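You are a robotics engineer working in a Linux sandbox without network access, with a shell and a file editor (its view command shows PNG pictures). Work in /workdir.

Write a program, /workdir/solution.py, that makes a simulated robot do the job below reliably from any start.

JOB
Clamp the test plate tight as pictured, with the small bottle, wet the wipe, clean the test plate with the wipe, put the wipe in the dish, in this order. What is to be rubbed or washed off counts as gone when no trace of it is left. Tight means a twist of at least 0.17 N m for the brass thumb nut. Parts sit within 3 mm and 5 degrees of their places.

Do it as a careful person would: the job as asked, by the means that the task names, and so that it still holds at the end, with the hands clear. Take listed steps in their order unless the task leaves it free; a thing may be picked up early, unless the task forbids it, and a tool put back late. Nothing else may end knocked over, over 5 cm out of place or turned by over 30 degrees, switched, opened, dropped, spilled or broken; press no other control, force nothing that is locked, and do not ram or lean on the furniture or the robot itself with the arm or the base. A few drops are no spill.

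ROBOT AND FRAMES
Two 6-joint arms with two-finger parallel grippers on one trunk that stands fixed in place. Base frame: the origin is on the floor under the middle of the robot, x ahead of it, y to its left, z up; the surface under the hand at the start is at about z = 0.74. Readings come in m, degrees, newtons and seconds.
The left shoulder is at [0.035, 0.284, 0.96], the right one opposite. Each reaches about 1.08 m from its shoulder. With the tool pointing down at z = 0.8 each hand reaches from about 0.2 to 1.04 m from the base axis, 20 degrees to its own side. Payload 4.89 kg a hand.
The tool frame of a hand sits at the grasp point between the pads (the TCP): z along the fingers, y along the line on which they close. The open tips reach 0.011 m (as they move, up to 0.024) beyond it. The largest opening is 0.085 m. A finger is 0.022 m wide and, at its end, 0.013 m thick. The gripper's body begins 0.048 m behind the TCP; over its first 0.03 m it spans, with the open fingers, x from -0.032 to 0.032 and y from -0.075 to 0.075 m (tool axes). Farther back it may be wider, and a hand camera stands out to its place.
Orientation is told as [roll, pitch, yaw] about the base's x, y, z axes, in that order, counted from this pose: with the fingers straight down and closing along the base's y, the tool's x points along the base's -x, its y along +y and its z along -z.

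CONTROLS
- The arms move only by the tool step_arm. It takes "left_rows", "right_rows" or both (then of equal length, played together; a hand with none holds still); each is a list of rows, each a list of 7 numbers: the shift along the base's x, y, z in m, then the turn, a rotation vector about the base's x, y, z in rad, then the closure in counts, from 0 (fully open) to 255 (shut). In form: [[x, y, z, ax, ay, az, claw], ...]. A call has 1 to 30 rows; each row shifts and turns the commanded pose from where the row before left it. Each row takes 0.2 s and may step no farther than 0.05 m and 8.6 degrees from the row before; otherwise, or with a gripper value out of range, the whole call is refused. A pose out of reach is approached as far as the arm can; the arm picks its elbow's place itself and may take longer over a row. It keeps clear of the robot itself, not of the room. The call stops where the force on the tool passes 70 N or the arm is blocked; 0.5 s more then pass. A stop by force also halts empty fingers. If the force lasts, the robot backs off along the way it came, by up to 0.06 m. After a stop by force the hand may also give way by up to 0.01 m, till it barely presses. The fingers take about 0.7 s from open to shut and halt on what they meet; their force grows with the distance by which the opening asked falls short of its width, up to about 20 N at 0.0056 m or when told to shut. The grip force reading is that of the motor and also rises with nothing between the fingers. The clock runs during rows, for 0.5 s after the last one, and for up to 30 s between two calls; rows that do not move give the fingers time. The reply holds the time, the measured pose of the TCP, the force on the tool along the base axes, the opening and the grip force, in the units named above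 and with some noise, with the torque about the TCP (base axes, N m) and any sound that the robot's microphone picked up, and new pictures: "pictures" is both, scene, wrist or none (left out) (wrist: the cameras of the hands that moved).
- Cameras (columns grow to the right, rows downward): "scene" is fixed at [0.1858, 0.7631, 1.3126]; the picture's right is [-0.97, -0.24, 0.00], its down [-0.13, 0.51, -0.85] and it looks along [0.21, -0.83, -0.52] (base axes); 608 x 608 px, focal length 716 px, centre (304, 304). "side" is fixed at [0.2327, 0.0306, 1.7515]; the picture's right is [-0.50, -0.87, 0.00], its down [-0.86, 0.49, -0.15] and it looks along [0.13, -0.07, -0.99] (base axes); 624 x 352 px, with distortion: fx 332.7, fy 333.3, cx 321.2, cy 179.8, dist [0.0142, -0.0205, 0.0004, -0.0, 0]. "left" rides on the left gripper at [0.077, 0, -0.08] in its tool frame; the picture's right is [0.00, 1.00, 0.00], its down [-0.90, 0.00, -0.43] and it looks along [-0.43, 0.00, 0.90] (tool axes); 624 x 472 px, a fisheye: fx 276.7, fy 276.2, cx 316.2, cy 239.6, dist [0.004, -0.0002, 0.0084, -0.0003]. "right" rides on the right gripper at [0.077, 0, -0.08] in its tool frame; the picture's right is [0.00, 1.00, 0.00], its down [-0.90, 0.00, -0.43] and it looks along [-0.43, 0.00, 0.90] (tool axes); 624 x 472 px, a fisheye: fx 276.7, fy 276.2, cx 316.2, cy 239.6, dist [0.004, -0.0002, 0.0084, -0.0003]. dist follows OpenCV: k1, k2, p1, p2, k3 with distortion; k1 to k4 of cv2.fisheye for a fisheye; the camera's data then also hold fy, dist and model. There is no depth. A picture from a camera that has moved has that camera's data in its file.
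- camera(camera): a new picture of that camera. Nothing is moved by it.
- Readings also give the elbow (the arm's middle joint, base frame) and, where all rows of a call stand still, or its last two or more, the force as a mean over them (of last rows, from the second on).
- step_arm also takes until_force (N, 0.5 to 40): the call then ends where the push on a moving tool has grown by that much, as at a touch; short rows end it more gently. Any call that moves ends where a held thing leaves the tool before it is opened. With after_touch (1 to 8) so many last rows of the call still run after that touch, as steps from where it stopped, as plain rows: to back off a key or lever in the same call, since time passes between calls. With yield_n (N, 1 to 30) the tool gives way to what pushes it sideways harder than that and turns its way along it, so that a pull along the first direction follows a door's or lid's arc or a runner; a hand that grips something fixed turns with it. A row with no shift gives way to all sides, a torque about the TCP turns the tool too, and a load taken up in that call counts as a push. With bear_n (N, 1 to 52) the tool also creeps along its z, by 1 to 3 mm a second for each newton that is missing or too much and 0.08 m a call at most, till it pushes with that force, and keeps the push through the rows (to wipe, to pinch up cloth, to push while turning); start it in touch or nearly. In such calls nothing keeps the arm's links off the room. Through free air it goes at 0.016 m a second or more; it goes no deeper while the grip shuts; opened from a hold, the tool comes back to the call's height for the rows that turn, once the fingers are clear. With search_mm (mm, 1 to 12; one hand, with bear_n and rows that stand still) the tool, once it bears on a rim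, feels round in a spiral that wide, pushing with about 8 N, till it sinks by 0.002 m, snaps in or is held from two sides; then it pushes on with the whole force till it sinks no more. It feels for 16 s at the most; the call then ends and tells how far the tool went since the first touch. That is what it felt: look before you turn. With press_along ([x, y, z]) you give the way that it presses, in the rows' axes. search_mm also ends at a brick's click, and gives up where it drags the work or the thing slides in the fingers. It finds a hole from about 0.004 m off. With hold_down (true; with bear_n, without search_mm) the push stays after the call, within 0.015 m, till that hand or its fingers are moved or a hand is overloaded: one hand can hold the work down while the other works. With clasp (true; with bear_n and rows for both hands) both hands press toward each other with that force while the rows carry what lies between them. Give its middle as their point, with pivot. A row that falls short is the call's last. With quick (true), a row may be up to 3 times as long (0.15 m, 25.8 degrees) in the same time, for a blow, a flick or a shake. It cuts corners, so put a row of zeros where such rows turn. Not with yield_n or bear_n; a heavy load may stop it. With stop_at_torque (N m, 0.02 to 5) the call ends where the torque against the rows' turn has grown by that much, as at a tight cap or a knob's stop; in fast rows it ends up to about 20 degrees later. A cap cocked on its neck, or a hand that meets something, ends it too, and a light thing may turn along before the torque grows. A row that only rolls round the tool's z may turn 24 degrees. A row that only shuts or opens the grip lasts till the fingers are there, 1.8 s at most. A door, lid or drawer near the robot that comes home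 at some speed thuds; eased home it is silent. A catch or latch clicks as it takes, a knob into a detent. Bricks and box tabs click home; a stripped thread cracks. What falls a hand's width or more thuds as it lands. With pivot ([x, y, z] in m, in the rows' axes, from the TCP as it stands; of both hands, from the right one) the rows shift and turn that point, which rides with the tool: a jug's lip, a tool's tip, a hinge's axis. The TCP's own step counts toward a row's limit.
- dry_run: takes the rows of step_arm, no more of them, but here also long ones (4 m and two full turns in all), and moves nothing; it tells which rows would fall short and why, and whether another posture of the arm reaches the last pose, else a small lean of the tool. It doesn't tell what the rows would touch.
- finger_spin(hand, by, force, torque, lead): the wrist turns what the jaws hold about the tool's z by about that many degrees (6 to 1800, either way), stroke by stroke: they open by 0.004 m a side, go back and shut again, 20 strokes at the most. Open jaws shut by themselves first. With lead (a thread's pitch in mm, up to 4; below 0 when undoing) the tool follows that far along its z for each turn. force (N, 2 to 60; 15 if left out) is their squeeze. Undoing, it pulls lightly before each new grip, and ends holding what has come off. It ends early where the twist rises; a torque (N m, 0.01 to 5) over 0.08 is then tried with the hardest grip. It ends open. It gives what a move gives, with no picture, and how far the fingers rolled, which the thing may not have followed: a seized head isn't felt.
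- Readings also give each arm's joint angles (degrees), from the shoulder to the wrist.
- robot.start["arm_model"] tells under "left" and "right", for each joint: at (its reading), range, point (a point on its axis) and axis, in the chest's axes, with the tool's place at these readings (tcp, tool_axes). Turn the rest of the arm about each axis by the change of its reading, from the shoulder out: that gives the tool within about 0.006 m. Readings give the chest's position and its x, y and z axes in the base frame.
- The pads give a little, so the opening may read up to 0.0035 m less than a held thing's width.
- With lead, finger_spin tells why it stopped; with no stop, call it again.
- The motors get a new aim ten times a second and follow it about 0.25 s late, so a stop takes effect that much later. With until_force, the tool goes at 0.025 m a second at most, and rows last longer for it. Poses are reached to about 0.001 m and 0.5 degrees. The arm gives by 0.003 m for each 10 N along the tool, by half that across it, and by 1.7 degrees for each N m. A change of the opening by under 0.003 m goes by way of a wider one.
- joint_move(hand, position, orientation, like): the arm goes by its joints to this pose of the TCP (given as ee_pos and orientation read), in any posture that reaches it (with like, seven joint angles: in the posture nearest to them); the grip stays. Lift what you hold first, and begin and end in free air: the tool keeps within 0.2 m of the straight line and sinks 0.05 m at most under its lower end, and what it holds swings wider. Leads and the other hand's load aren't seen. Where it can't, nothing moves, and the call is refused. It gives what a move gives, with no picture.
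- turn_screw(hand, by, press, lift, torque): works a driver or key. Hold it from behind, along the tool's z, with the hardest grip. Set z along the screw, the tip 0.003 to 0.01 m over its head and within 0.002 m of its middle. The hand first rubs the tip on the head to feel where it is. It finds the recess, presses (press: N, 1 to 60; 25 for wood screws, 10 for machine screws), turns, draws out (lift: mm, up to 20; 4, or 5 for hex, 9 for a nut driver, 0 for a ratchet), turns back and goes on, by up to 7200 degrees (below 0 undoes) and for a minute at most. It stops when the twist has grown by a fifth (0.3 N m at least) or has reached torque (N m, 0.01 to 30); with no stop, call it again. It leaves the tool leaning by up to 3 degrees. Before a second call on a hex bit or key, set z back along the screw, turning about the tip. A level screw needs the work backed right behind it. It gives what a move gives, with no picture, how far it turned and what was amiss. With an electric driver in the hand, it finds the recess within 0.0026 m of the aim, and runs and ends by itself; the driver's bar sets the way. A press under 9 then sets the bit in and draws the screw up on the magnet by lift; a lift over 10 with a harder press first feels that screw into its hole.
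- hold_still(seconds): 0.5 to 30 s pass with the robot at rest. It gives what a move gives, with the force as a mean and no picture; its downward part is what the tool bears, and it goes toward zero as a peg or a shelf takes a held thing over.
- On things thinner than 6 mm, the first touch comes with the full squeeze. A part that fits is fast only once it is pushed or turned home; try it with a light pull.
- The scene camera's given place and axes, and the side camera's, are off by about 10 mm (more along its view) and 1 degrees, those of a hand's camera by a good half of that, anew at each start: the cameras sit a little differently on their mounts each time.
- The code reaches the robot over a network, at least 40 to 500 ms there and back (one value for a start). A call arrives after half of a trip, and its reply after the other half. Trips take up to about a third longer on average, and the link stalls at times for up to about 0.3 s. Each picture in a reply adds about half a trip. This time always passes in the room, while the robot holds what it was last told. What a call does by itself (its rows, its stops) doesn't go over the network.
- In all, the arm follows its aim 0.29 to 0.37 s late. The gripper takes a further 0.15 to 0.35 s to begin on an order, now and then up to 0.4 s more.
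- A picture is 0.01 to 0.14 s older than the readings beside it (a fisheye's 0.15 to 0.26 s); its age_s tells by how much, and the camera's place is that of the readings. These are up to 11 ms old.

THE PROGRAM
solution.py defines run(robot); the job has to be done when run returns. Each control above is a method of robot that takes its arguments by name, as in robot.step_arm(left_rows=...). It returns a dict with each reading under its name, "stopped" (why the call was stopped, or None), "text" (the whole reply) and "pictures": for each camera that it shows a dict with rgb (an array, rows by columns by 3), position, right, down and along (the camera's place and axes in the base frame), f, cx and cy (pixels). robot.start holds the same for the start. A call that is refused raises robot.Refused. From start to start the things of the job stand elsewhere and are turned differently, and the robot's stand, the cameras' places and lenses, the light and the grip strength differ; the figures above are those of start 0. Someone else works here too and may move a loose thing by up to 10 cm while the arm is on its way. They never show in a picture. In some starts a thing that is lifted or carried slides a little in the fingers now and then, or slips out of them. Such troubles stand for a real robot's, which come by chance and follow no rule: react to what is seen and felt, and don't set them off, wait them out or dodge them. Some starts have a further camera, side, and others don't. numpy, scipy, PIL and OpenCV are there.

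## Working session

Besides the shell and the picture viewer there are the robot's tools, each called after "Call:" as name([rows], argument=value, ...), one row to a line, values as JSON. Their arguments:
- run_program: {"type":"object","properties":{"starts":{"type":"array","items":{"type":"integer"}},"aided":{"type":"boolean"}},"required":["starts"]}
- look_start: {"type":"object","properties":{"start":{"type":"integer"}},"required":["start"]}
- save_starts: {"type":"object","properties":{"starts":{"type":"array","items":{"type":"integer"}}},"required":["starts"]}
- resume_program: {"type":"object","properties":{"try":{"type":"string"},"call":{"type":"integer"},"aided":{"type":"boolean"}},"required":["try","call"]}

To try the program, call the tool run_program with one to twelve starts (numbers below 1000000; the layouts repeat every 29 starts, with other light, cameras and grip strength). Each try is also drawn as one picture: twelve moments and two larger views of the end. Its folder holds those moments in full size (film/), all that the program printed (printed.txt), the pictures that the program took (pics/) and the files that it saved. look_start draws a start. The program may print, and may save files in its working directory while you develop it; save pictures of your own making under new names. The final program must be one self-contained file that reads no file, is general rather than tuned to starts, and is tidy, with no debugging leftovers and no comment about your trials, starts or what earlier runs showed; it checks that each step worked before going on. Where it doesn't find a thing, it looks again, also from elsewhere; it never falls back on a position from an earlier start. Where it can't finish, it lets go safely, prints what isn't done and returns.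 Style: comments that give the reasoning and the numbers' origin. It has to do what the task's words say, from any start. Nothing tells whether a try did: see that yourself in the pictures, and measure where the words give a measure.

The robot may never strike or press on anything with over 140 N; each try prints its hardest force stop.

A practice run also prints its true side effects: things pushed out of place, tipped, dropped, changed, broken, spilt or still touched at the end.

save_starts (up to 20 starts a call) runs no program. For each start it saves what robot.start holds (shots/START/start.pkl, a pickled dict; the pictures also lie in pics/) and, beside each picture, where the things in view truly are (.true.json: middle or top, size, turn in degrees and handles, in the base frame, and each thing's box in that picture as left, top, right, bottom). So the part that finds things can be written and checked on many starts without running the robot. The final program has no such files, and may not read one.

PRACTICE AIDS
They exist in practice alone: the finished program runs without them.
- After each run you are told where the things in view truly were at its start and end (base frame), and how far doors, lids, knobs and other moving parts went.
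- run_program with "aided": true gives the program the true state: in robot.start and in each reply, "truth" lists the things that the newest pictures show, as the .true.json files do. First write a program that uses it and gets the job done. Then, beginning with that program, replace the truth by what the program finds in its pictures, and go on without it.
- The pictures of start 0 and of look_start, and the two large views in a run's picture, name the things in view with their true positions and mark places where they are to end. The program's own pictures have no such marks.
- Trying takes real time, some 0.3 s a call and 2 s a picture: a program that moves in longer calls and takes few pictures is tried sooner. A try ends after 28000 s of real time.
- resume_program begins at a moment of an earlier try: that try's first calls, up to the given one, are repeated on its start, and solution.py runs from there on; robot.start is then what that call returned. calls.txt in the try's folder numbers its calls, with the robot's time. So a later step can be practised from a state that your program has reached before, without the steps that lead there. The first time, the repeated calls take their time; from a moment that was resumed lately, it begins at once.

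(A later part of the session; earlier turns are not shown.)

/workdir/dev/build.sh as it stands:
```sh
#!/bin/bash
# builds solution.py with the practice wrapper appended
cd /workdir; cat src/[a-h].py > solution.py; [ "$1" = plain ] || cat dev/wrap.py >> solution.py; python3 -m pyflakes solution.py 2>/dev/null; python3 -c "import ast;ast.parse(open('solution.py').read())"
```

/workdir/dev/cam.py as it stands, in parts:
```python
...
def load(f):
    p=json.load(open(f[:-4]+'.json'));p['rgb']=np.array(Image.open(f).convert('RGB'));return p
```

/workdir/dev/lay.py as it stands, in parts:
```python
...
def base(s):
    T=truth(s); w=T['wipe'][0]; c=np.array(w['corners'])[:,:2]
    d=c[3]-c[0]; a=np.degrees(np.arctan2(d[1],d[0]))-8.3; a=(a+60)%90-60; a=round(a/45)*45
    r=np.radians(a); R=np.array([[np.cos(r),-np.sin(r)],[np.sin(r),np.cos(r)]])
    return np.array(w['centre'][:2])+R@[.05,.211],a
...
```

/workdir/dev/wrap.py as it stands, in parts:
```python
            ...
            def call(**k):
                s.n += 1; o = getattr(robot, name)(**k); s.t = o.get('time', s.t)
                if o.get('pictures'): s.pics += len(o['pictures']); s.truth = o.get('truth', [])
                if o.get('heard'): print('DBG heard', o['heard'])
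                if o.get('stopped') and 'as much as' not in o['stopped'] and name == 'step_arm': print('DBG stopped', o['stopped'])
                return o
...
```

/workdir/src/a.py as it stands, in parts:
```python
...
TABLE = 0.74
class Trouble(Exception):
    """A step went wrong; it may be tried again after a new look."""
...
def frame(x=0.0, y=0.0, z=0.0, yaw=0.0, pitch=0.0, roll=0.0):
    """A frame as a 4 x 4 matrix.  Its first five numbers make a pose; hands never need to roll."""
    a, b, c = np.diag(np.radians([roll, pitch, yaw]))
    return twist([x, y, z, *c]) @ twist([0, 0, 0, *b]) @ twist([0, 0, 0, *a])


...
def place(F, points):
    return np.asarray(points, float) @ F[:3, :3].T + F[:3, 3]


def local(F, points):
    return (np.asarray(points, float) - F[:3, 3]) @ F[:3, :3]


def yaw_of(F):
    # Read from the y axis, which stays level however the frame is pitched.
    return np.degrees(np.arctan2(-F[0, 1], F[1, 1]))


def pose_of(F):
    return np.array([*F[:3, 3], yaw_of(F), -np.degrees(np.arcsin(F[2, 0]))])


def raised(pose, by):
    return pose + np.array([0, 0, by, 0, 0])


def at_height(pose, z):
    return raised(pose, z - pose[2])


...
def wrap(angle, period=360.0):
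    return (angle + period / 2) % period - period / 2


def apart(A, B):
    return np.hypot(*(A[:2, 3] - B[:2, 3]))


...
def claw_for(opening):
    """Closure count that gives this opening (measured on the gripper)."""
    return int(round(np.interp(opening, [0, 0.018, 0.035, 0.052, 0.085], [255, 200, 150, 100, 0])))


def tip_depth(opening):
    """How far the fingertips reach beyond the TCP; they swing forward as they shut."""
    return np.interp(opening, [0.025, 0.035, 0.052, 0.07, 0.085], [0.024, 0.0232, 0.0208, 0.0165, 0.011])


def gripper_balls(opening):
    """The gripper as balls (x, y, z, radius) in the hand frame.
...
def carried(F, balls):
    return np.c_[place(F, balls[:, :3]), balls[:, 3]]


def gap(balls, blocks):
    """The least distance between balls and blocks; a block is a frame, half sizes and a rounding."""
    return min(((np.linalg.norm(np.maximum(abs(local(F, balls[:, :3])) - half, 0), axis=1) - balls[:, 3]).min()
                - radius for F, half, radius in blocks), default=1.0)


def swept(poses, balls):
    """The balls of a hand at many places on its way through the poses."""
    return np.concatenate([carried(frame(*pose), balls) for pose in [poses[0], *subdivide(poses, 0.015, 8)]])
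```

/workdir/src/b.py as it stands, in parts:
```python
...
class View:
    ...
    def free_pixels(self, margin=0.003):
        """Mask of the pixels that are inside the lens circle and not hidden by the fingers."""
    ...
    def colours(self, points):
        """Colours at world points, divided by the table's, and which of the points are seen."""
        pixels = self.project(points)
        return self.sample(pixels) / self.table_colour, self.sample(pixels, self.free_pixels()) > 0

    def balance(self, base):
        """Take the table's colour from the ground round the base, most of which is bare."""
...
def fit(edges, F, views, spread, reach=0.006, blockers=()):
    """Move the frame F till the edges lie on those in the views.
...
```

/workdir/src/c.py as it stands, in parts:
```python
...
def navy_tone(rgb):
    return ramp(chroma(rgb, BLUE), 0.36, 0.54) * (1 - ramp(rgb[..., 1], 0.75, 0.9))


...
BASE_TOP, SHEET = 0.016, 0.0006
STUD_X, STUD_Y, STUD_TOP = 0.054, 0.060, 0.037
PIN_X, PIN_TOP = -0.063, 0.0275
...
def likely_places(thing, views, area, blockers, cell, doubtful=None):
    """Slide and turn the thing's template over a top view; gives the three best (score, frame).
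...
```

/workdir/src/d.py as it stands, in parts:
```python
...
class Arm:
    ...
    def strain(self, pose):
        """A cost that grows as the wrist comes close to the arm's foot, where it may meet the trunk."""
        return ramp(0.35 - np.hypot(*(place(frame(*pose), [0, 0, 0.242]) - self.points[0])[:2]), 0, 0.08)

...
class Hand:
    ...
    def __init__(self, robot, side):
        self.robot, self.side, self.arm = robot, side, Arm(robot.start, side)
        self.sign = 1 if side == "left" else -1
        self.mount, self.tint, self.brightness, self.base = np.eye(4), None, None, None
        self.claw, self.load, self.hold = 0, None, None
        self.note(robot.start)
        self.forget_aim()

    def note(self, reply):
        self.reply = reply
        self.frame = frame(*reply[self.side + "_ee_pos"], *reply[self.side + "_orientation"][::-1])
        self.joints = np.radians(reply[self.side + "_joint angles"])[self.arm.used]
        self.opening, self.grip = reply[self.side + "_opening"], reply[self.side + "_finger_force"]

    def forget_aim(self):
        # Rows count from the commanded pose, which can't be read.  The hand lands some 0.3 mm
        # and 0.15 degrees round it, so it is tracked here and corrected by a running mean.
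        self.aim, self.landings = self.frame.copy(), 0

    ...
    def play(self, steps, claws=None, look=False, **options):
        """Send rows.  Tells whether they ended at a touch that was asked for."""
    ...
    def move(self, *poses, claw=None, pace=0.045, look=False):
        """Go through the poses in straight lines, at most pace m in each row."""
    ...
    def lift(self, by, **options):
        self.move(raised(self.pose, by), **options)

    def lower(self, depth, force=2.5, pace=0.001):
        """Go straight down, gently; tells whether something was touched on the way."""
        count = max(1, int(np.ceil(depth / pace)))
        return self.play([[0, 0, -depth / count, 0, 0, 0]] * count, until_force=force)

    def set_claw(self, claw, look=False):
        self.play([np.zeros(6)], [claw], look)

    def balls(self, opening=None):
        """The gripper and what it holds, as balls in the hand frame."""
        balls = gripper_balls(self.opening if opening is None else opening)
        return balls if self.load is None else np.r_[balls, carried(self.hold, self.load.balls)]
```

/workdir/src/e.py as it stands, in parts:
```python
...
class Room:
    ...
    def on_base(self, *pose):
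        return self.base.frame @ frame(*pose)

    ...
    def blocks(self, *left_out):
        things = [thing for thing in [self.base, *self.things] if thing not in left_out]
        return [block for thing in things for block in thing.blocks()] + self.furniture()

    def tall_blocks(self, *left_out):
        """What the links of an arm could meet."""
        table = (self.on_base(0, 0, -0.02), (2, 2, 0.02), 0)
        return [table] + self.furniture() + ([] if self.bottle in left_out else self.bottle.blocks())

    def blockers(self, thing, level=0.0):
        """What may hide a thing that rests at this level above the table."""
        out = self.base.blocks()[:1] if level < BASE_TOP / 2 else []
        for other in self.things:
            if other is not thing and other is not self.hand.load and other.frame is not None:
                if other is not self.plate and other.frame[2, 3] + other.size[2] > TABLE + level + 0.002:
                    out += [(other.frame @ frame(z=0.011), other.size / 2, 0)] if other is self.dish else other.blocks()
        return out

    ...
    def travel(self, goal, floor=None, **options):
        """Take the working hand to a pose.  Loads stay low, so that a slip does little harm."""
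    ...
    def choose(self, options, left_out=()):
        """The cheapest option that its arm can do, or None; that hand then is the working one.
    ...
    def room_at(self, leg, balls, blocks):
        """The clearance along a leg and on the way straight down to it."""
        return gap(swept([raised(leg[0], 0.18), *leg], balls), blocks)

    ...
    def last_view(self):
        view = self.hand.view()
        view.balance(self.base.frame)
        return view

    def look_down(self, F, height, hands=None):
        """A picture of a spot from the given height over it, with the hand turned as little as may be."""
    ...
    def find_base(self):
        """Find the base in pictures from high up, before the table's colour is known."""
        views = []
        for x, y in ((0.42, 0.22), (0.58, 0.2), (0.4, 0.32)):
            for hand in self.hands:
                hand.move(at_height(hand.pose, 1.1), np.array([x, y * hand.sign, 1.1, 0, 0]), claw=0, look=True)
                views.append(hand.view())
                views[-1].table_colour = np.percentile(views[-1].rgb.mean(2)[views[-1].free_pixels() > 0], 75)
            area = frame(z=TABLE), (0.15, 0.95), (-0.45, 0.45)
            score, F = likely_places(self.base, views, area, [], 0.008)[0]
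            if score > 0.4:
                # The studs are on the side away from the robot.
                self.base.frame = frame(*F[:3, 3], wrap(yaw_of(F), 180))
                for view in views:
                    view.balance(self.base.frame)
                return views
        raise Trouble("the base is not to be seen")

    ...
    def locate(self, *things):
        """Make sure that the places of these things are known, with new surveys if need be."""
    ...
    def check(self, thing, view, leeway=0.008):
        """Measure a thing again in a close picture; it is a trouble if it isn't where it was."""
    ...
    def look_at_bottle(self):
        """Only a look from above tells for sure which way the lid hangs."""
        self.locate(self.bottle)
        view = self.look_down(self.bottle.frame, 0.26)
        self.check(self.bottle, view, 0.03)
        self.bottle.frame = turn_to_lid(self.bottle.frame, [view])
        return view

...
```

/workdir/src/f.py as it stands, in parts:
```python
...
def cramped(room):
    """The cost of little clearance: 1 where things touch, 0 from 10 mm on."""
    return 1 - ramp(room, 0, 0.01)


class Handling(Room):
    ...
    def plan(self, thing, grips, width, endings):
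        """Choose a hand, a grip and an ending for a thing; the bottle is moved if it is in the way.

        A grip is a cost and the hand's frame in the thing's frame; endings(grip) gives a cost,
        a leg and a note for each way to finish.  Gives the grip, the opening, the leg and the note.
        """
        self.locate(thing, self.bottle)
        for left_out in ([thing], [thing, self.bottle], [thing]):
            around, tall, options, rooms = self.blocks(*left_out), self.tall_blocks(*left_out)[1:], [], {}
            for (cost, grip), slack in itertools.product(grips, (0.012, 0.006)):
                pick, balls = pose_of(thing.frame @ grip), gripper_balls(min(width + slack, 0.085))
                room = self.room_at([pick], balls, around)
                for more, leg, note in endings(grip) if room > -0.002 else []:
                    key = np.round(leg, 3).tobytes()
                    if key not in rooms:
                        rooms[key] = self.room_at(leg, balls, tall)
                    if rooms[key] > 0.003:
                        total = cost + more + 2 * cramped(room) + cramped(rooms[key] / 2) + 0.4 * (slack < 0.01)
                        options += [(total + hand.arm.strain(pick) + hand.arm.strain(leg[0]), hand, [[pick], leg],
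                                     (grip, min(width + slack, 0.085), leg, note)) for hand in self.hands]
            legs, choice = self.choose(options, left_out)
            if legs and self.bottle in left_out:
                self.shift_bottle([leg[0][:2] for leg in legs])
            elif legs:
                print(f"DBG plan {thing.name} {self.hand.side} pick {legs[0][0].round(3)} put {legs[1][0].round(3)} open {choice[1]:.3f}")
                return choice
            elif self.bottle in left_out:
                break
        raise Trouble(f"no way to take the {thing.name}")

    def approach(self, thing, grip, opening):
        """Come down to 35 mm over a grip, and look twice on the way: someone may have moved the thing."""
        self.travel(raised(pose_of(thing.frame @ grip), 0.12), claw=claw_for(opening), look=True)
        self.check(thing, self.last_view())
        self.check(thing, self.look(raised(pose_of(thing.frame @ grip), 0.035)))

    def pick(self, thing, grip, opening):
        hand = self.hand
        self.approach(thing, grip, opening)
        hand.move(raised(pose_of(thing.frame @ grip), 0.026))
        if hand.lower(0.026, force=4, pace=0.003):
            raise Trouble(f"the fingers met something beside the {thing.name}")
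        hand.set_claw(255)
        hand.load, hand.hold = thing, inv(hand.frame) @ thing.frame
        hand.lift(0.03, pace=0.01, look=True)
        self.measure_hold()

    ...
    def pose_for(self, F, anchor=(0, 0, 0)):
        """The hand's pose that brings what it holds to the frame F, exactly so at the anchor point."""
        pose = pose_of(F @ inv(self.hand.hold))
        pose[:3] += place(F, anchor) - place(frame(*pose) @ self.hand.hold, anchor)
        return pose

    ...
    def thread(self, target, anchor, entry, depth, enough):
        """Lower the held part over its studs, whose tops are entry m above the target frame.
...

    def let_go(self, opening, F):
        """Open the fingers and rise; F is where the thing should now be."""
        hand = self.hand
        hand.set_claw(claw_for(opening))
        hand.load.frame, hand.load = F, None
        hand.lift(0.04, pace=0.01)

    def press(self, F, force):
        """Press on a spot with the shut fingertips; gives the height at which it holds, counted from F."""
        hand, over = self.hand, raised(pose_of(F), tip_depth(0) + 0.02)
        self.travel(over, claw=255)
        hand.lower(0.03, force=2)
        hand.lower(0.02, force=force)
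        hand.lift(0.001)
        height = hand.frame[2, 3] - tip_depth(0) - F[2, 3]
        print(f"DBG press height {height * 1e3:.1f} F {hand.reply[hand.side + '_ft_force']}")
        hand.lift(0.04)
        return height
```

View /workdir/pics/m.png

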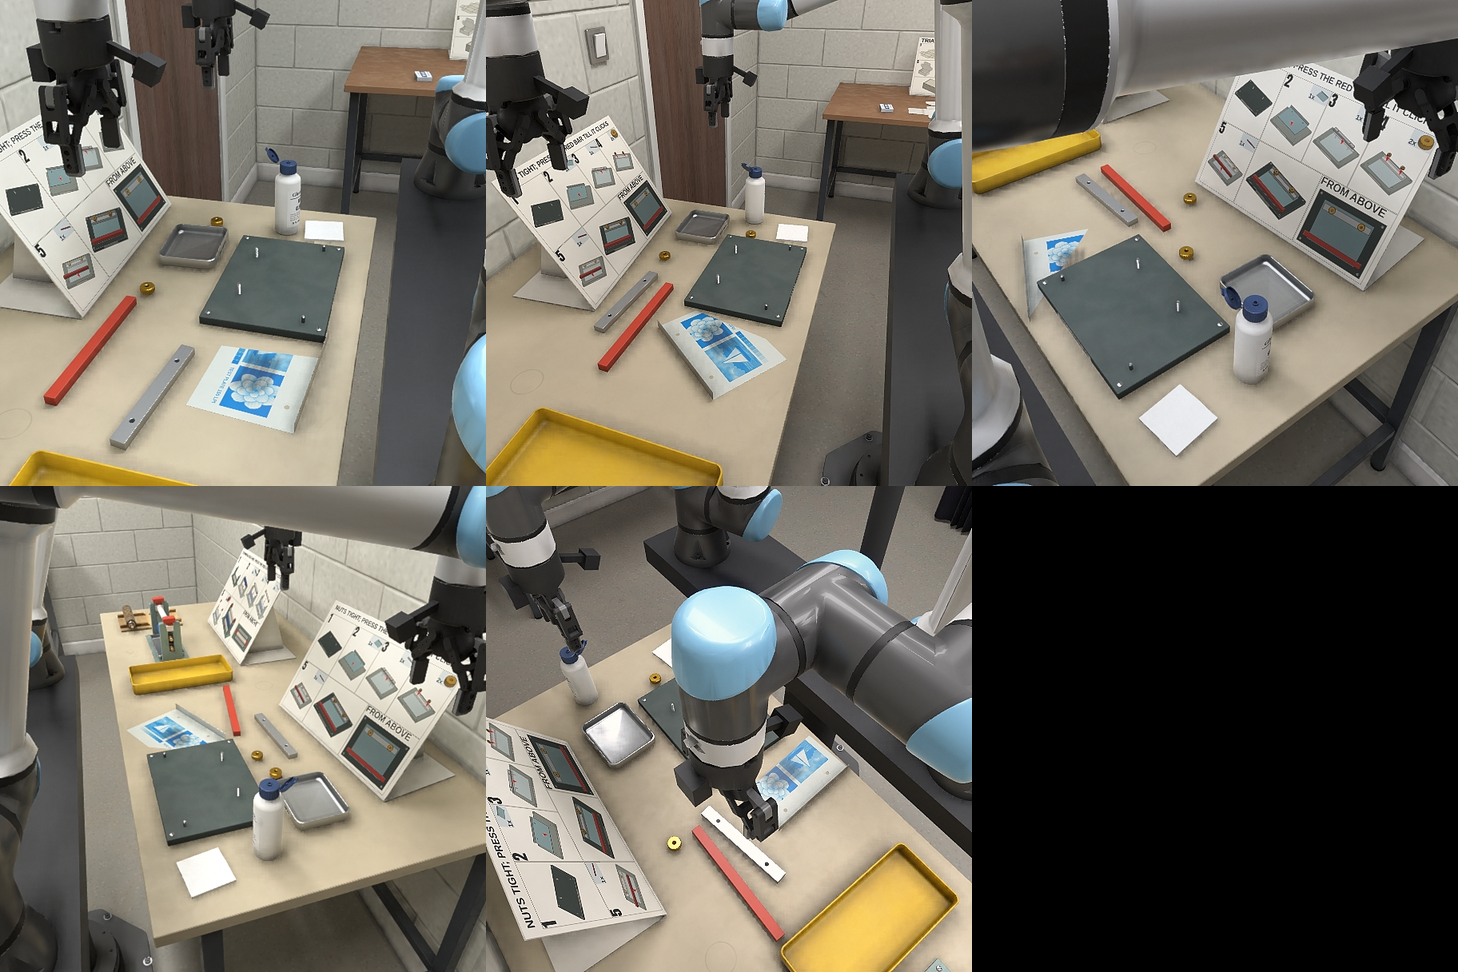

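```bash
cd /workdir; python3 - <<'E'
import re
def sub(f,a,b,n=1):
    s=open(f).read(); assert a in s,(f,a); open(f,'w').write(s.replace(a,b) if n==0 else s.replace(a,b,n))
# rough base search
sub('src/e.py','''[views[-1].free_pixels() > 0], 75)
            area = frame(z=TABLE), (0.15, 0.95), (-0.45, 0.45)
            score, F = likely_places(self.base, views, area, [], 0.008)[0]
            if score > 0.4:
                # The studs are on the side away from the robot.
                self.base.frame = frame(*F[:3, 3], wrap(yaw_of(F), 180))
                for view in views:
                    view.balance(self.base.frame)
                return views
''','''[views[-1].free_pixels() > 0], 85)
            for score, F in likely_places(self.base, views, (frame(z=TABLE), (0.15, 0.95), (-0.45, 0.45)), [], 0.008):
                # The floor beside the table is dark too, but it has no such edges.
                fits = [fit(self.base.edges, F, [view], [0.03, 0.03, 0.02, 0, 0, 0.1], 0.02) for view in views]
                F, quality = max(fits, key=lambda result: result[1])
                if score > 0.3 and quality > 0.6:
                    # The studs are on the side away from the robot.
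                    self.base.frame = frame(*F[:2, 3], TABLE, wrap(yaw_of(F), 180))
                    for view in views:
                        view.balance(self.base.frame)
                    return views
''')
sub('src/e.py','''        for other in self.things:
            if other is not thing and other is not self.hand.load and other.frame is not None:
''','''        if self.hand.load not in (None, thing):
            out += self.hand.load.blocks(self.hand.frame @ self.hand.hold)
        for other in self.things:
            if other is not thing and other is not self.hand.load and other.frame is not None:
''')
sub('src/d.py','''        self.claw, self.load, self.hold = 0, None, None
''','''        self.claw, self.load, self.hold, self.release, self.sounds = 0, None, None, None, ""
''')
sub('src/d.py','''        self.opening, self.grip = reply[self.side + "_opening"], reply[self.side + "_finger_force"]
''','''        self.opening, self.grip = reply[self.side + "_opening"], reply[self.side + "_finger_force"]
        self.sounds += str(reply.get("heard", ""))
        if self.load and "left the tool" in (reply.get("stopped") or ""):
            self.load.frame = self.load = None
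''')
sub('src/d.py','''    def set_claw(self, claw, look=False):
        self.play([np.zeros(6)], [claw], look)
''','''    def set_claw(self, claw, look=False):
        self.play([np.zeros(6)], [claw], look)

    def squeeze(self, force):
        """Close on a thick thing till it is held with about this force; steps under 4 counts are ignored."""
        while self.grip < force and self.claw < claw_for(self.opening) + 28:
            self.set_claw(self.claw + 4)
            print(f"DBG squeeze {self.claw} {self.opening} {self.grip}")

    def take(self, thing, release):
        """Note that the thing is now held, and the opening that will let it go."""
        self.load, self.hold, self.release = thing, inv(self.frame) @ thing.frame, release

    def backed(self, by):
        """The pose farther back along the fingers."""
        return pose_of(self.aim @ frame(z=by))
''')
sub('src/f.py','''                self.shift_bottle([leg[0][:2] for leg in legs])
''','''                self.shift_bottle(np.concatenate([swept(leg, gripper_balls(choice[1])) for leg in legs]))
''')
sub('src/f.py','''        hand.load, hand.hold = thing, inv(hand.frame) @ thing.frame
        hand.lift(0.03, pace=0.01, look=True)
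''','''        hand.take(thing, opening)
        # No part weighs over 3 N.
        if hand.play([[0, 0, 0.002, 0, 0, 0]] * 4, until_force=6):
            raise Trouble(f"the {thing.name} is held fast")
        hand.lift(0.022, pace=0.01, look=True)
''')
s=open('src/f.py').read()
a=s.index('    def let_go('); b=s.index('    def press(')
s=s[:a]+'''    def let_go(self, F, opening=None):
        """Open the fingers and draw them back; F is where the thing should now be."""
        hand, thing = self.hand, self.hand.load
        thing.frame, hand.load = F, None
        hand.set_claw(claw_for(opening or hand.release))
        hand.move(hand.backed(0.08 if thing is self.bottle else 0.04), pace=0.012, look=thing is self.bottle)

    def set_down(self, F):
        """Set the held thing down by touch, as it may have slid in the fingers."""
        self.travel(raised(self.pose_for(F), 0.015))
        self.hand.lower(0.04, force=2, pace=0.002)
        self.let_go(F)

    def recover(self):
        """After a trouble: put back what is held, and get the hand up and clear."""
        hand, thing = self.hand, self.hand.load
        hand.forget_aim()
        if thing:
            self.set_down(thing.frame)
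            thing.frame = None
        elif hand.pose[2] < TABLE + 0.12:
            if hand.grip > 3 and hand.opening > 0.002:
                hand.set_claw(claw_for(hand.opening + 0.008))
            hand.move(hand.backed(0.08), pace=0.02)

'''+s[b:]
open('src/f.py','w').write(s)
E
cat > src/g.py <<'E'


# ---------------------------------------------------------------- the bottle

NOZZLE = 0.153
# Round the body from the side, the fingers 30 degrees below level.  The hand can then turn the
# bottle over by pitching alone, and the camera under it passes 33 mm over the table.
SIDE_GRIP = frame(z=0.085, pitch=-60) @ frame(z=0.005)


class Pouring(Handling):
    """Moving the bottle, and wetting the wipe with it.  It is always set down turned as it was."""

    def __init__(self, robot):
        super().__init__(robot)
        self.shifted = np.zeros(3)

    def bottle_spots(self, keep_clear, farthest=1.0):
        """Costs and frames of free spots on the table, those nearest to the bottle's own place first."""
        home = self.bottle.frame.copy()
        home[:3, 3] -= self.shifted
        around, spots = self.blocks(self.bottle), []
        for radius in (0, 0.015, 0.03, 0.06, 0.09, 0.12, 0.16, 0.2, 0.3):
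            for turn in np.arange(0, 2 * np.pi, 0.02 / radius if radius else 7):
                F = frame(radius * np.cos(turn), radius * np.sin(turn)) @ home
                x, y, _ = local(self.base.frame, F[:3, 3])
                room = gap(carried(F, self.bottle.balls), around)
                # Its foot stays on the table, whose edges run 0.11 m before the base's middle and 0.29 m to its right.
                if radius <= farthest and (radius == 0 or x > -0.08 and y > -0.26 and room > 0.006):
                    if room > -0.003 and gap(keep_clear, self.bottle.blocks(F)) > 0.012:
                        spots.append((3 * radius + 0.5 * (radius > 0.035) + 0.3 * cramped(room / 2), F))
        return sorted(spots, key=lambda spot: spot[0])[:25]

    def pours(self):
        """Costs and legs that turn the bottle over by 140 degrees, its nozzle staying over the wipe."""
        balls = np.r_[gripper_balls(0.05), carried(inv(SIDE_GRIP), self.bottle.balls[:-1])]
        around, out = self.blocks(self.bottle) + self.tall_blocks()[:1], []
        for yaw in range(-180, 180, 15):
            # The jet leaves aslant and lands 12 mm farther on.
            over, leg = frame(*self.wipe.frame[:2, 3], TABLE, yaw) @ frame(-0.012), []
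            for tilt, lowest in ((0, 0.213), (30, 0.19), (60, 0.15), (90, 0.1), (115, 0.06), (140, 0.038)):
                pose = pose_of(over @ frame(z=lowest, pitch=tilt) @ frame(z=-NOZZLE) @ SIDE_GRIP)
                more = [z for z in (0, 0.01, 0.02, 0.04) if gap(swept([raised(pose, z)], balls), around) > 0.015]
                leg += [raised(pose, z) for z in more[:1]]
            if len(leg) == 6 and gap(swept(leg, balls), around) > 0.008:
                out.append((30 * more[0], leg))
        return out

    def take_bottle(self, spots, pours=((0, None),)):
        """Choose a hand, a side, a way to pour and a spot, and pick up the bottle; gives the last two."""
        bottle, options = self.bottle, []
        around, fingers = self.blocks(bottle), gripper_balls(0.085)
        for side in range(-180, 180, 15):
            grip = frame(yaw=side) @ SIDE_GRIP

            def reach_in(cost, F):
                leg = [pose_of(F @ grip @ frame(z=back)) for back in (0.08, 0)]
                room = self.room_at(leg, fingers, around + bottle.blocks(F))
                return [(cost + cramped(room), leg, F)] if room > 0.001 else []

            # The open lid must not hang down into the wipe: it takes up to 20 mm more if it points ahead.
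            lid = max(0.0, np.cos(np.radians(side)))
            for cost, take, _ in reach_in(0, bottle.frame):
                puts = sorted((put for spot in spots for put in reach_in(*spot)), key=lambda put: put[0])[:4]
                for (more, put, F), (most, pour), hand in itertools.product(puts, pours, self.hands):
                    pour = pour and [raised(pose, 0.02 * lid) for pose in pour]
                    legs = [take] + ([pour + pour[-2::-1]] if pour else []) + [put[::-1]]
                    total = cost + more + most + (0.6 * lid if pour else 0)
                    options.append((total, hand, legs, (pour, F)))
        legs, choice = self.choose(options, [bottle])
        if legs is None:
            raise Trouble("no way to take the bottle")
        print(f"DBG plan bottle {self.hand.side}", *[leg[0].round(3) for leg in legs])
        hand, (before, grip) = self.hand, legs[0]
        self.travel(before, claw=0, look=True)
        self.see_cap()
        hand.move(grip, pace=0.015)
        hand.set_claw(claw_for(0.053))
        hand.squeeze(7)
        if abs(hand.opening - 0.049) > 0.004:
            bottle.frame = None
            raise Trouble("the bottle is not between the fingers")
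        hand.take(bottle, 0.085)
        hand.lift(0.02, pace=0.008)
        return choice

    def see_cap(self):
        """From the side, the cap shows if the bottle stands upright where it should."""
        view = self.last_view()
        s, h = np.meshgrid(np.arange(-0.027, 0.028, 0.002), np.arange(0.135, 0.144, 0.002))
        facing = frame(*self.bottle.frame[:3, 3], self.hand.pose[3])
        navy = navy_tone(view.colours(place(facing, np.stack([0 * s, s, h], -1)))[0])
        inside, beside = navy[abs(s) < 0.011].mean(), navy[abs(s) > 0.021].mean()
        print(f"DBG cap {inside:.2f} {beside:.2f}", navy.mean(0).round(1))
        if inside < 0.6 or beside > 0.55:
            self.bottle.frame = None
            raise Trouble("the bottle is not where it should be")

    def put_bottle(self, F):
        self.shifted += F[:3, 3] - self.bottle.frame[:3, 3]
        self.bottle.frame = F
        self.set_down(F)
        self.see_cap()

    def shift_bottle(self, needed):
        """Move the bottle out of the balls that a hand needs, and at once out of the way of the nuts."""
        self.look_at_bottle()
        spin = carried(self.base.frame, np.array([(STUD_X, y, 0.13, 0.1) for y in (-STUD_Y, STUD_Y)]))
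        spots = self.bottle_spots(np.r_[needed, spin]) + [(cost + 0.7, F) for cost, F in self.bottle_spots(needed)]
        self.put_bottle(self.take_bottle(spots)[1])

    def return_bottle(self):
        if np.linalg.norm(self.shifted) > 0.035:
            self.look_at_bottle()
            self.put_bottle(self.take_bottle(self.bottle_spots(np.zeros((1, 4)), 0.035))[1])

    def wipe_shades(self, view):
        """How bright the wipe's middle is, spot by spot, compared with the table."""
        u, v = np.mgrid[-0.028:0.029:0.004, -0.028:0.029:0.004]
        rgb, seen = view.colours(place(self.wipe.frame, np.stack([u, v, 0 * u + 0.004], -1)))
        return np.where(seen, rgb.mean(-1), np.nan)

    def wet_wipe(self):
        """Squeeze the bottle over the wipe, harder each time, till the wipe has turned dark."""
        self.locate(self.wipe)
        self.check(self.wipe, self.look_down(self.wipe.frame, 0.22), 0.03)
        print("DBG shades from above", np.nanpercentile(self.wipe_shades(self.last_view()), [10, 50, 90]).round(2))
        self.look_at_bottle()
        over_wipe = carried(self.wipe.frame, np.array([(0, 0, 0.1, 0.065)]))
        spots = self.bottle_spots(over_wipe, 0.035) + self.bottle_spots(over_wipe)
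        pour, spot = self.take_bottle(spots, self.pours())
        hand = self.hand
        self.travel(pour[0], look=True, pace=0.025)
        self.check(self.wipe, self.last_view())
        dry, carry, force = self.wipe_shades(self.last_view()), hand.claw, hand.grip
        for _ in range(4):
            hand.move(*pour[1:], pace=0.025)
            force = max(force, hand.grip) + 2
            hand.squeeze(force)
            force = hand.grip
            hand.play([np.zeros(6)] * 8)
            # Eased only when upright again, so that it doesn't draw the liquid back or slip.
            hand.move(*pour[-2::-1], pace=0.025)
            hand.set_claw(carry, look=True)
            darker = self.wipe_shades(self.last_view()) / dry
            print("DBG wet", force, np.nanpercentile(darker, [10, 50, 90]).round(2), np.nanmedian(dry))
            if np.nanmedian(darker) < 0.87:
                break
        self.put_bottle(spot)
        if np.nanmedian(darker) >= 0.87:
            raise Trouble("the wipe stays dry")
E
cat > src/h.py <<'E'


# ---------------------------------------------------------------- the job

PLATE_TOP = BASE_TOP + SHEET
NUT_SEAT = PLATE_TOP + 0.013
# Where the wipe is laid on the plate: midway between the bars, at the end that has no smear.
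WIPE_REST = (-0.005, 0.078)


class Job(Pouring):

    # ----- the plate and the bars

    def wedge(self):
        """How far the plate reaches under the base, and a frame on that part whose x points the way out."""
        u, v = np.mgrid[-0.1:0.101:0.002, -0.075:0.076:0.002]
        sheet, ways = place(self.plate.frame, np.stack([u, v, 0 * u], -1).reshape(-1, 3)), []
        for yaw, length, width in ((0, 0.1, 0.135), (90, 0.135, 0.1), (180, 0.1, 0.135), (270, 0.135, 0.1)):
            x, y, z = local(self.on_base(0, 0, 0, yaw), sheet).T
            under = (abs(y) < width + 0.001) & (x < length + 0.001) & (z < BASE_TOP / 2)
            if not under.any():
                return 0, None
            ways.append((length + 0.001 - x[under].min(), self.on_base(0, 0, 0, yaw) @ frame(length, y[under].mean())))
        return min(ways, key=lambda way: way[0])

    def free_plate(self):
        """A plate that is wedged under the base can't be lifted, and its lip slips out of a pull.

        Under fingertips that press on it and draw outward it creeps, about 1 mm in each call.
        """
        plate, deepest = self.plate, np.inf
        while True:
            depth, out = self.wedge()
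            print(f"DBG wedge {depth:.4f}")
            if depth <= 0:
                return
            if depth > deepest:
                raise Trouble("the plate doesn't come out from under the base")
            deepest, options = depth + 0.002, []
            around = self.blocks(plate) + plate.blocks()[1:]
            for x, y, yaw in itertools.product(np.arange(0.025, 0.16, 0.01), np.arange(-0.08, 0.09, 0.01), (0, 180)):
                leg = [pose_of(out @ frame(x + more, y, tip_depth(0), yaw)) for more in (0, 0.04)]
                if np.all(abs(local(plate.frame, [pose[:3] for pose in leg])[:, :2]) < (0.087, 0.062)):
                    if self.room_at(leg, gripper_balls(0), around) > 0.004:
                        # In line with the wedged part, lest the plate turn, and far out, where it lies highest.
                        options += [(20 * abs(y) - 3 * x + hand.arm.strain(leg[0]), hand, [leg], None)
                                    for hand in self.hands]
            legs, _ = self.choose(options)
            if legs is None:
                raise Trouble("no place to draw the plate out by")
            hand, way = self.hand, [*out[:3, 0], 0, 0, 0]
            self.travel(raised(legs[0][0], 0.012), claw=255)
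            hand.lower(0.02, force=4, pace=0.002)
            # The first 9 mm take up the arm's give; the rest keeps the fingertips just sliding.
            for pace in [0.0003] + [0.0001] * min(10, int(depth / 0.001) + 2):
                hand.play([np.multiply(way, pace)] * 30, bear_n=50, hold_down=True)
            print("DBG drag", hand.reply[hand.side + "_ft_force"], hand.pose.round(4))
            hand.lift(0.04, pace=0.01)
            self.check(plate, self.look_down(plate.frame, 0.17, [hand]), 0.05)

    def mount(self, thing, grips, width, seats, anchor, entry, depth, enough, opening=None):
        """Put a part on one of its seats (poses on the base), unless it is there; gives that seat's frame."""
        def endings(grip):
            return [(0, [pose_of(self.on_base(*seat) @ grip)], seat) for seat in seats]

        self.locate(thing)
        seat = self.on_base(*seats[0])
        if apart(thing.frame, seat) > 0.002 or abs(wrap(yaw_of(thing.frame) - yaw_of(seat), thing.period)) > 2:
            grip, release, _, chosen = self.plan(thing, grips, width, endings)
            self.pick(thing, grip, release)
            seat = self.on_base(*chosen)
            self.thread(seat, anchor, entry - chosen[2], depth, enough)
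            self.let_go(seat, opening)
        return seat

    def confirm(self, thing, seat):
        """See from above that a part lies on its seat."""
        self.check(thing, self.look_down(seat, 0.13), 0.002)
        if abs(wrap(yaw_of(thing.frame) - yaw_of(seat), thing.period)) > 2:
            raise Trouble(f"the {thing.name} lies askew")

    def mount_plate(self):
        """The plate goes on first, holes over the studs and lip to the back; it is carried by the lip."""
        self.locate(self.plate)
        self.free_plate()
        grips = [(15 * abs(x), frame(x, 0.075, 0.0275, yaw)) for x in (0, -0.02, 0.02) for yaw in (0, 180)]
        seat = self.mount(self.plate, grips, SHEET, [(0, 0, BASE_TOP, -90)], (0, STUD_X, 0), STUD_TOP, 0.023, 0.012)
        self.confirm(self.plate, seat)

    def mount_head_bar(self):
        """A finger lands on the plate's lip when the bar is 9 mm down the studs; the rest it slides by itself."""
        grips = [(15 * abs(x), frame(x, 0, 0.0295, yaw)) for x in (0, -0.015, 0.015) for yaw in (0, 180)]
        seats = [(STUD_X, 0, PLATE_TOP, yaw) for yaw in (90, -90)]
        seat = self.mount(self.head_bar, grips, 0.022, seats, (0, 0, 0), STUD_TOP, 0.012, 0.005, 0.029)
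        self.confirm(self.head_bar, seat)

    def mount_tail_bar(self):
        """Held 20 mm off its middle, so that the camera sees the near end; then pressed till it clicks."""
        grips = [(0, frame(-0.02 * np.cos(np.radians(yaw)), 0, 0.028, yaw)) for yaw in (0, 180)]
        seats = [(PIN_X, 0, PLATE_TOP, yaw) for yaw in (90, -90)]
        seat = self.mount(self.tail_bar, grips, 0.018, seats, (0, 0, 0), PIN_TOP, 0.013, 0.005, 0.028)
        self.press(self.on_base(PIN_X, 0, PLATE_TOP + 0.015, self.hand.pose[3] - yaw_of(self.base.frame)), 20)
        print("DBG sounds", self.hand.sounds)
        self.confirm(self.tail_bar, seat)

    # ----- the nuts

    def spins(self, stud, height):
        """The ways to stand over a stud, each with the half turn that finger_spin sweeps."""
        poses = [pose_of(stud @ frame(z=height, yaw=yaw)) for yaw in range(-180, 180, 15)]
        return [(0, [pose, pose + [0, 0, 0, 8, 0], pose - [0, 0, 0, 190, 0]], None) for pose in poses]

    def start_nut(self, nut, y):
        """Set a nut on a stud's tip and keep hold of it; gives the yaw at which spinning begins."""
        # Held by its upper 9 mm, so that the fingertips later pass over the plate's lip.
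        grips = [(0, frame(z=0.03, yaw=yaw)) for yaw in range(-180, 180, 15)]
        spins = self.spins(self.on_base(STUD_X, y, NUT_SEAT), 0.036)
        grip, opening, leg, _ = self.plan(nut, grips, 0.025, lambda grip: spins)
        self.pick(nut, grip, opening)
        seat = frame(*self.on_base(STUD_X, y, NUT_SEAT)[:3, 3], leg[0][3] + yaw_of(self.hand.hold))
        # Centred, its chamfer takes it 1.2 mm down the stud.
        self.thread(seat, (0, 0, 0), STUD_TOP - NUT_SEAT, 0.003, 0.0006)
        nut.frame, self.hand.load = seat @ frame(z=STUD_TOP - NUT_SEAT - 0.001), None
        return leg[0][3]

    def over_nut(self, nut, stud, yaw):
        """Come back over a nut on its stud, measure how high it stands, and go down round it."""
        hand = self.hand
        height = nut.frame[2, 3] - stud[2, 3]
        self.travel(np.r_[stud[:2, 3], stud[2, 3] + 0.055, yaw, 0], claw=claw_for(0.037), look=True)
        F, quality = fit(nut.edges, stud @ frame(z=height), [self.last_view()], [0.0003, 0.0003, 0.005], 0.006)
        print(f"DBG nut q={quality:.2f} {(local(stud, F[:3, 3]) * 1e3).round(2)}")
        if quality < 0.6:
            nut.frame = None
            raise Trouble("the nut is not on its stud")
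        nut.frame = F
        height = F[2, 3] - stud[2, 3]
        hand.move(at_height(hand.pose, stud[2, 3] + max(height + 0.028, 0.033)), pace=0.008)
        return height

    def fasten(self, y):
        """Set a nut on a stud and turn it till it is tight."""
        self.locate(*self.nuts)
        nut = min((nut for nut in self.nuts if apart(nut.frame, self.on_base(STUD_X, -y)) > 0.003),
                  key=lambda nut: apart(nut.frame, self.on_base(STUD_X, y)))
        if apart(nut.frame, self.on_base(STUD_X, y)) > 0.003:
            yaw = self.start_nut(nut, y)
        else:
            legs, _ = self.choose([(0, hand, [leg], None) for hand in self.hands
                                   for _, leg, _ in self.spins(self.on_base(STUD_X, y, NUT_SEAT), 0.036)
                                   if self.room_at(leg, gripper_balls(0.037), self.tall_blocks()[1:]) > 0.003])
            if legs is None:
                raise Trouble("no way to turn the nut")
            yaw = legs[0][0][3]
            self.over_nut(nut, self.on_base(STUD_X, y, NUT_SEAT), yaw)
        hand, stud = self.hand, self.on_base(STUD_X, y, NUT_SEAT)
        for turn in (720, 1080, 1080, 720, 720):
            # An M6 thread has a pitch of 1 mm; 0.25 N m leaves a margin over the 0.17 asked for.
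            before = nut.frame[2, 3] - stud[2, 3]
            hand.note(self.robot.finger_spin(hand=hand.side, by=turn, lead=1.0, torque=0.25))
            hand.forget_aim()
            hand.claw, tight = claw_for(0.037), "torque asked" in (hand.reply["stopped"] or "")
            print("DBG spin", hand.reply["stopped"], hand.reply.get("fingers rolled"), hand.reply.get("strokes"), hand.pose.round(4), hand.grip)
            height = self.over_nut(nut, stud, yaw)
            if tight and height < 0.002:
                hand.lift(0.04)
                return
            if height > 0.002 and height > before - 0.0005:
                break
        raise Trouble("the nut doesn't run down")

    # ----- the wipe

    def pinch(self, thing, last):
        """Gather the wipe from its edges, the fingertips brushing the ground, and lift it."""
        hand = self.hand
        hand.lower(0.04, force=2, pace=0.002)
        opening = hand.opening
        claws = [*range(hand.claw + 18, last, 18), last, last, last]
        hand.play([np.zeros(6)] * len(claws), claws, bear_n=3)
        hand.take(thing, opening)
        hand.lift(0.03, pace=0.008, look=True)
        print("DBG pinch", hand.opening, hand.grip)

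    def lay_wipe(self):
        """Bring the wipe onto the plate.  Held, it hangs above the fingertips and wouldn't touch."""
        def lanes(grip):
            return [(0, [pose_of(self.on_base(WIPE_REST[0], y, PLATE_TOP + 0.024, yaw)) for y in (WIPE_REST[1], -0.07)],
                     yaw) for yaw in (90, -90)]

        grips = [(0, frame(z=tip_depth(0.085) + 0.001, yaw=yaw)) for yaw in (0, 90, 180, 270)]
        grip, opening, _, yaw = self.plan(self.wipe, grips, 0.085, lanes)
        self.approach(self.wipe, grip, opening)
        print("DBG shades", np.nanpercentile(self.wipe_shades(self.last_view()), [10, 50, 90]).round(2))
        self.hand.move(raised(pose_of(self.wipe.frame @ grip), 0.015))
        self.pinch(self.wipe, 180)
        self.travel(pose_of(self.on_base(WIPE_REST[0], 0, PLATE_TOP + 0.07, yaw)), pace=0.02, look=True)
        self.travel(pose_of(self.on_base(*WIPE_REST, PLATE_TOP + 0.035, yaw)), pace=0.02)
        self.hand.lower(0.02, force=2)
        self.hand.lift(0.0015)
        self.let_go(self.on_base(*WIPE_REST, PLATE_TOP, yaw), 0.052)

    def smear(self):
        """How much darker than the plate round it the darkest spot of the smear still is.

        In the blue channel the print all but vanishes.  The light is fitted to a frame round the smear.
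        """
        view = self.look_down(self.on_base(0, -0.01, PLATE_TOP), 0.14, [self.hand])
        u, v = np.mgrid[-0.038:0.066:0.001, -0.034:0.035:0.001]
        rgb, seen = view.colours(place(self.on_base(0, 0, PLATE_TOP, -90), np.stack([u, v, 0 * u], -1)))
        shade = np.log(ndimage.gaussian_filter(rgb[..., 2], 2) + 0.01)
        terms, rim = np.stack([u ** 0, u, v, u * u, u * v, v * v], -1), (abs(u - 0.01) > 0.043) | (abs(v) > 0.029)
        light = terms @ np.linalg.lstsq(terms[rim & seen], shade[rim & seen])[0]
        print("DBG smear", np.percentile((light - shade)[seen & ~rim], [50, 90, 99]).round(3), seen.mean())
        return np.percentile((light - shade)[seen & ~rim], 99)

    def clean_plate(self):
        """Push the wipe to and fro with the shut fingertips, in lanes, till the smear is gone."""
        self.locate(self.wipe)
        if apart(self.wipe.frame, self.base.frame) > 0.12:
            self.lay_wipe()
        hand, yaw = self.hand, yaw_of(inv(self.base.frame) @ self.wipe.frame)
        self.smear()
        for _ in range(2):
            start = pose_of(self.wipe.frame @ frame(z=tip_depth(0) + 0.004))
            self.travel(raised(start, 0.012), claw=255)
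            hand.lower(0.02, force=2)
            # The wipe is 0.06 m wide and must stay between the bars; the fingertips cover 0.026 m.
            lanes = [(x, y) for x in (0.011, -0.002, -0.015) for y in (0.06, -0.066, 0.06)]
            way = [np.r_[self.on_base(*spot)[:2, 3], hand.pose[2:]] for spot in [*lanes, WIPE_REST]]
            for part in (way[:3], way[3:6], way[6:]):
                hand.play([np.zeros(6)] * 2 + hand.steps([np.r_[p[:2], hand.pose[2:]] for p in part], 0.014, 5), bear_n=8)
            hand.lift(0.04, pace=0.01)
            self.smear()

    def stow_wipe(self):
        def dish(grip):
            poses = [pose_of(self.dish.frame @ frame(z=0.028, yaw=yaw)) for yaw in range(0, 360, 30)]
            return [(2 * cramped(self.room_at([pose], gripper_balls(0.045), self.blocks(self.wipe))), [pose], yaw)
                    for pose, yaw in zip(poses, range(0, 360, 30))]

        self.locate(self.dish)
        self.check(self.dish, self.look_down(self.dish.frame, 0.2), 0.03)
        grips = [(0, frame(z=tip_depth(0.053) + 0.001, yaw=yaw)) for yaw in (0, 180)]
        grip, opening, _, yaw = self.plan(self.wipe, grips, 0.041, dish)
        self.travel(raised(pose_of(self.wipe.frame @ grip), 0.1), claw=claw_for(0.053), look=True)
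        self.hand.move(raised(pose_of(self.wipe.frame @ grip), 0.015))
        self.pinch(self.wipe, 190)
        self.travel(pose_of(self.dish.frame @ frame(z=0.1, yaw=yaw)), pace=0.02, look=True)
        self.check(self.dish, self.last_view())
        self.hand.move(pose_of(self.dish.frame @ frame(z=0.045, yaw=yaw)), pace=0.02)
        self.hand.lower(0.025, force=2)
        self.hand.lift(0.002)
        self.let_go(self.dish.frame @ frame(z=0.004, yaw=yaw), 0.045)
        self.look_down(self.dish.frame, 0.15, [self.hand])

    # ----- seeing it through

    def persist(self, step, attempts=6):
        """Do a step; after a trouble clear up, look anew and try another way.  Tells whether it got done."""
        for attempt in range(attempts):
            self.whim = 0.25 * attempt
            try:
                if attempt:
                    self.recover()
                step()
                return True
            except (Trouble, self.robot.Refused) as trouble:
                print("Trouble:", trouble)
        return False


def run(robot):
    job = Job(robot)
    steps = {"find the things": job.get_acquainted,
             "put the plate on the studs": job.mount_plate,
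             "put the silver bar on": job.mount_head_bar,
             "tighten the left nut": lambda: job.fasten(STUD_Y),
             "tighten the right nut": lambda: job.fasten(-STUD_Y),
             "click the red bar on": job.mount_tail_bar,
             "wet the wipe": job.wet_wipe,
             "clean the plate": job.clean_plate,
             "put the wipe in the dish": job.stow_wipe}
    left = list(itertools.dropwhile(lambda name: job.persist(steps[name]), steps))
    job.persist(job.recover)
    if not job.persist(job.return_bottle):
        left.append("put the bottle back")
    job.persist(job.park)
    print("Not done: " + "; ".join(left) if left else "Done.")
E
dev/build.sh
```

```text
(no output)
```

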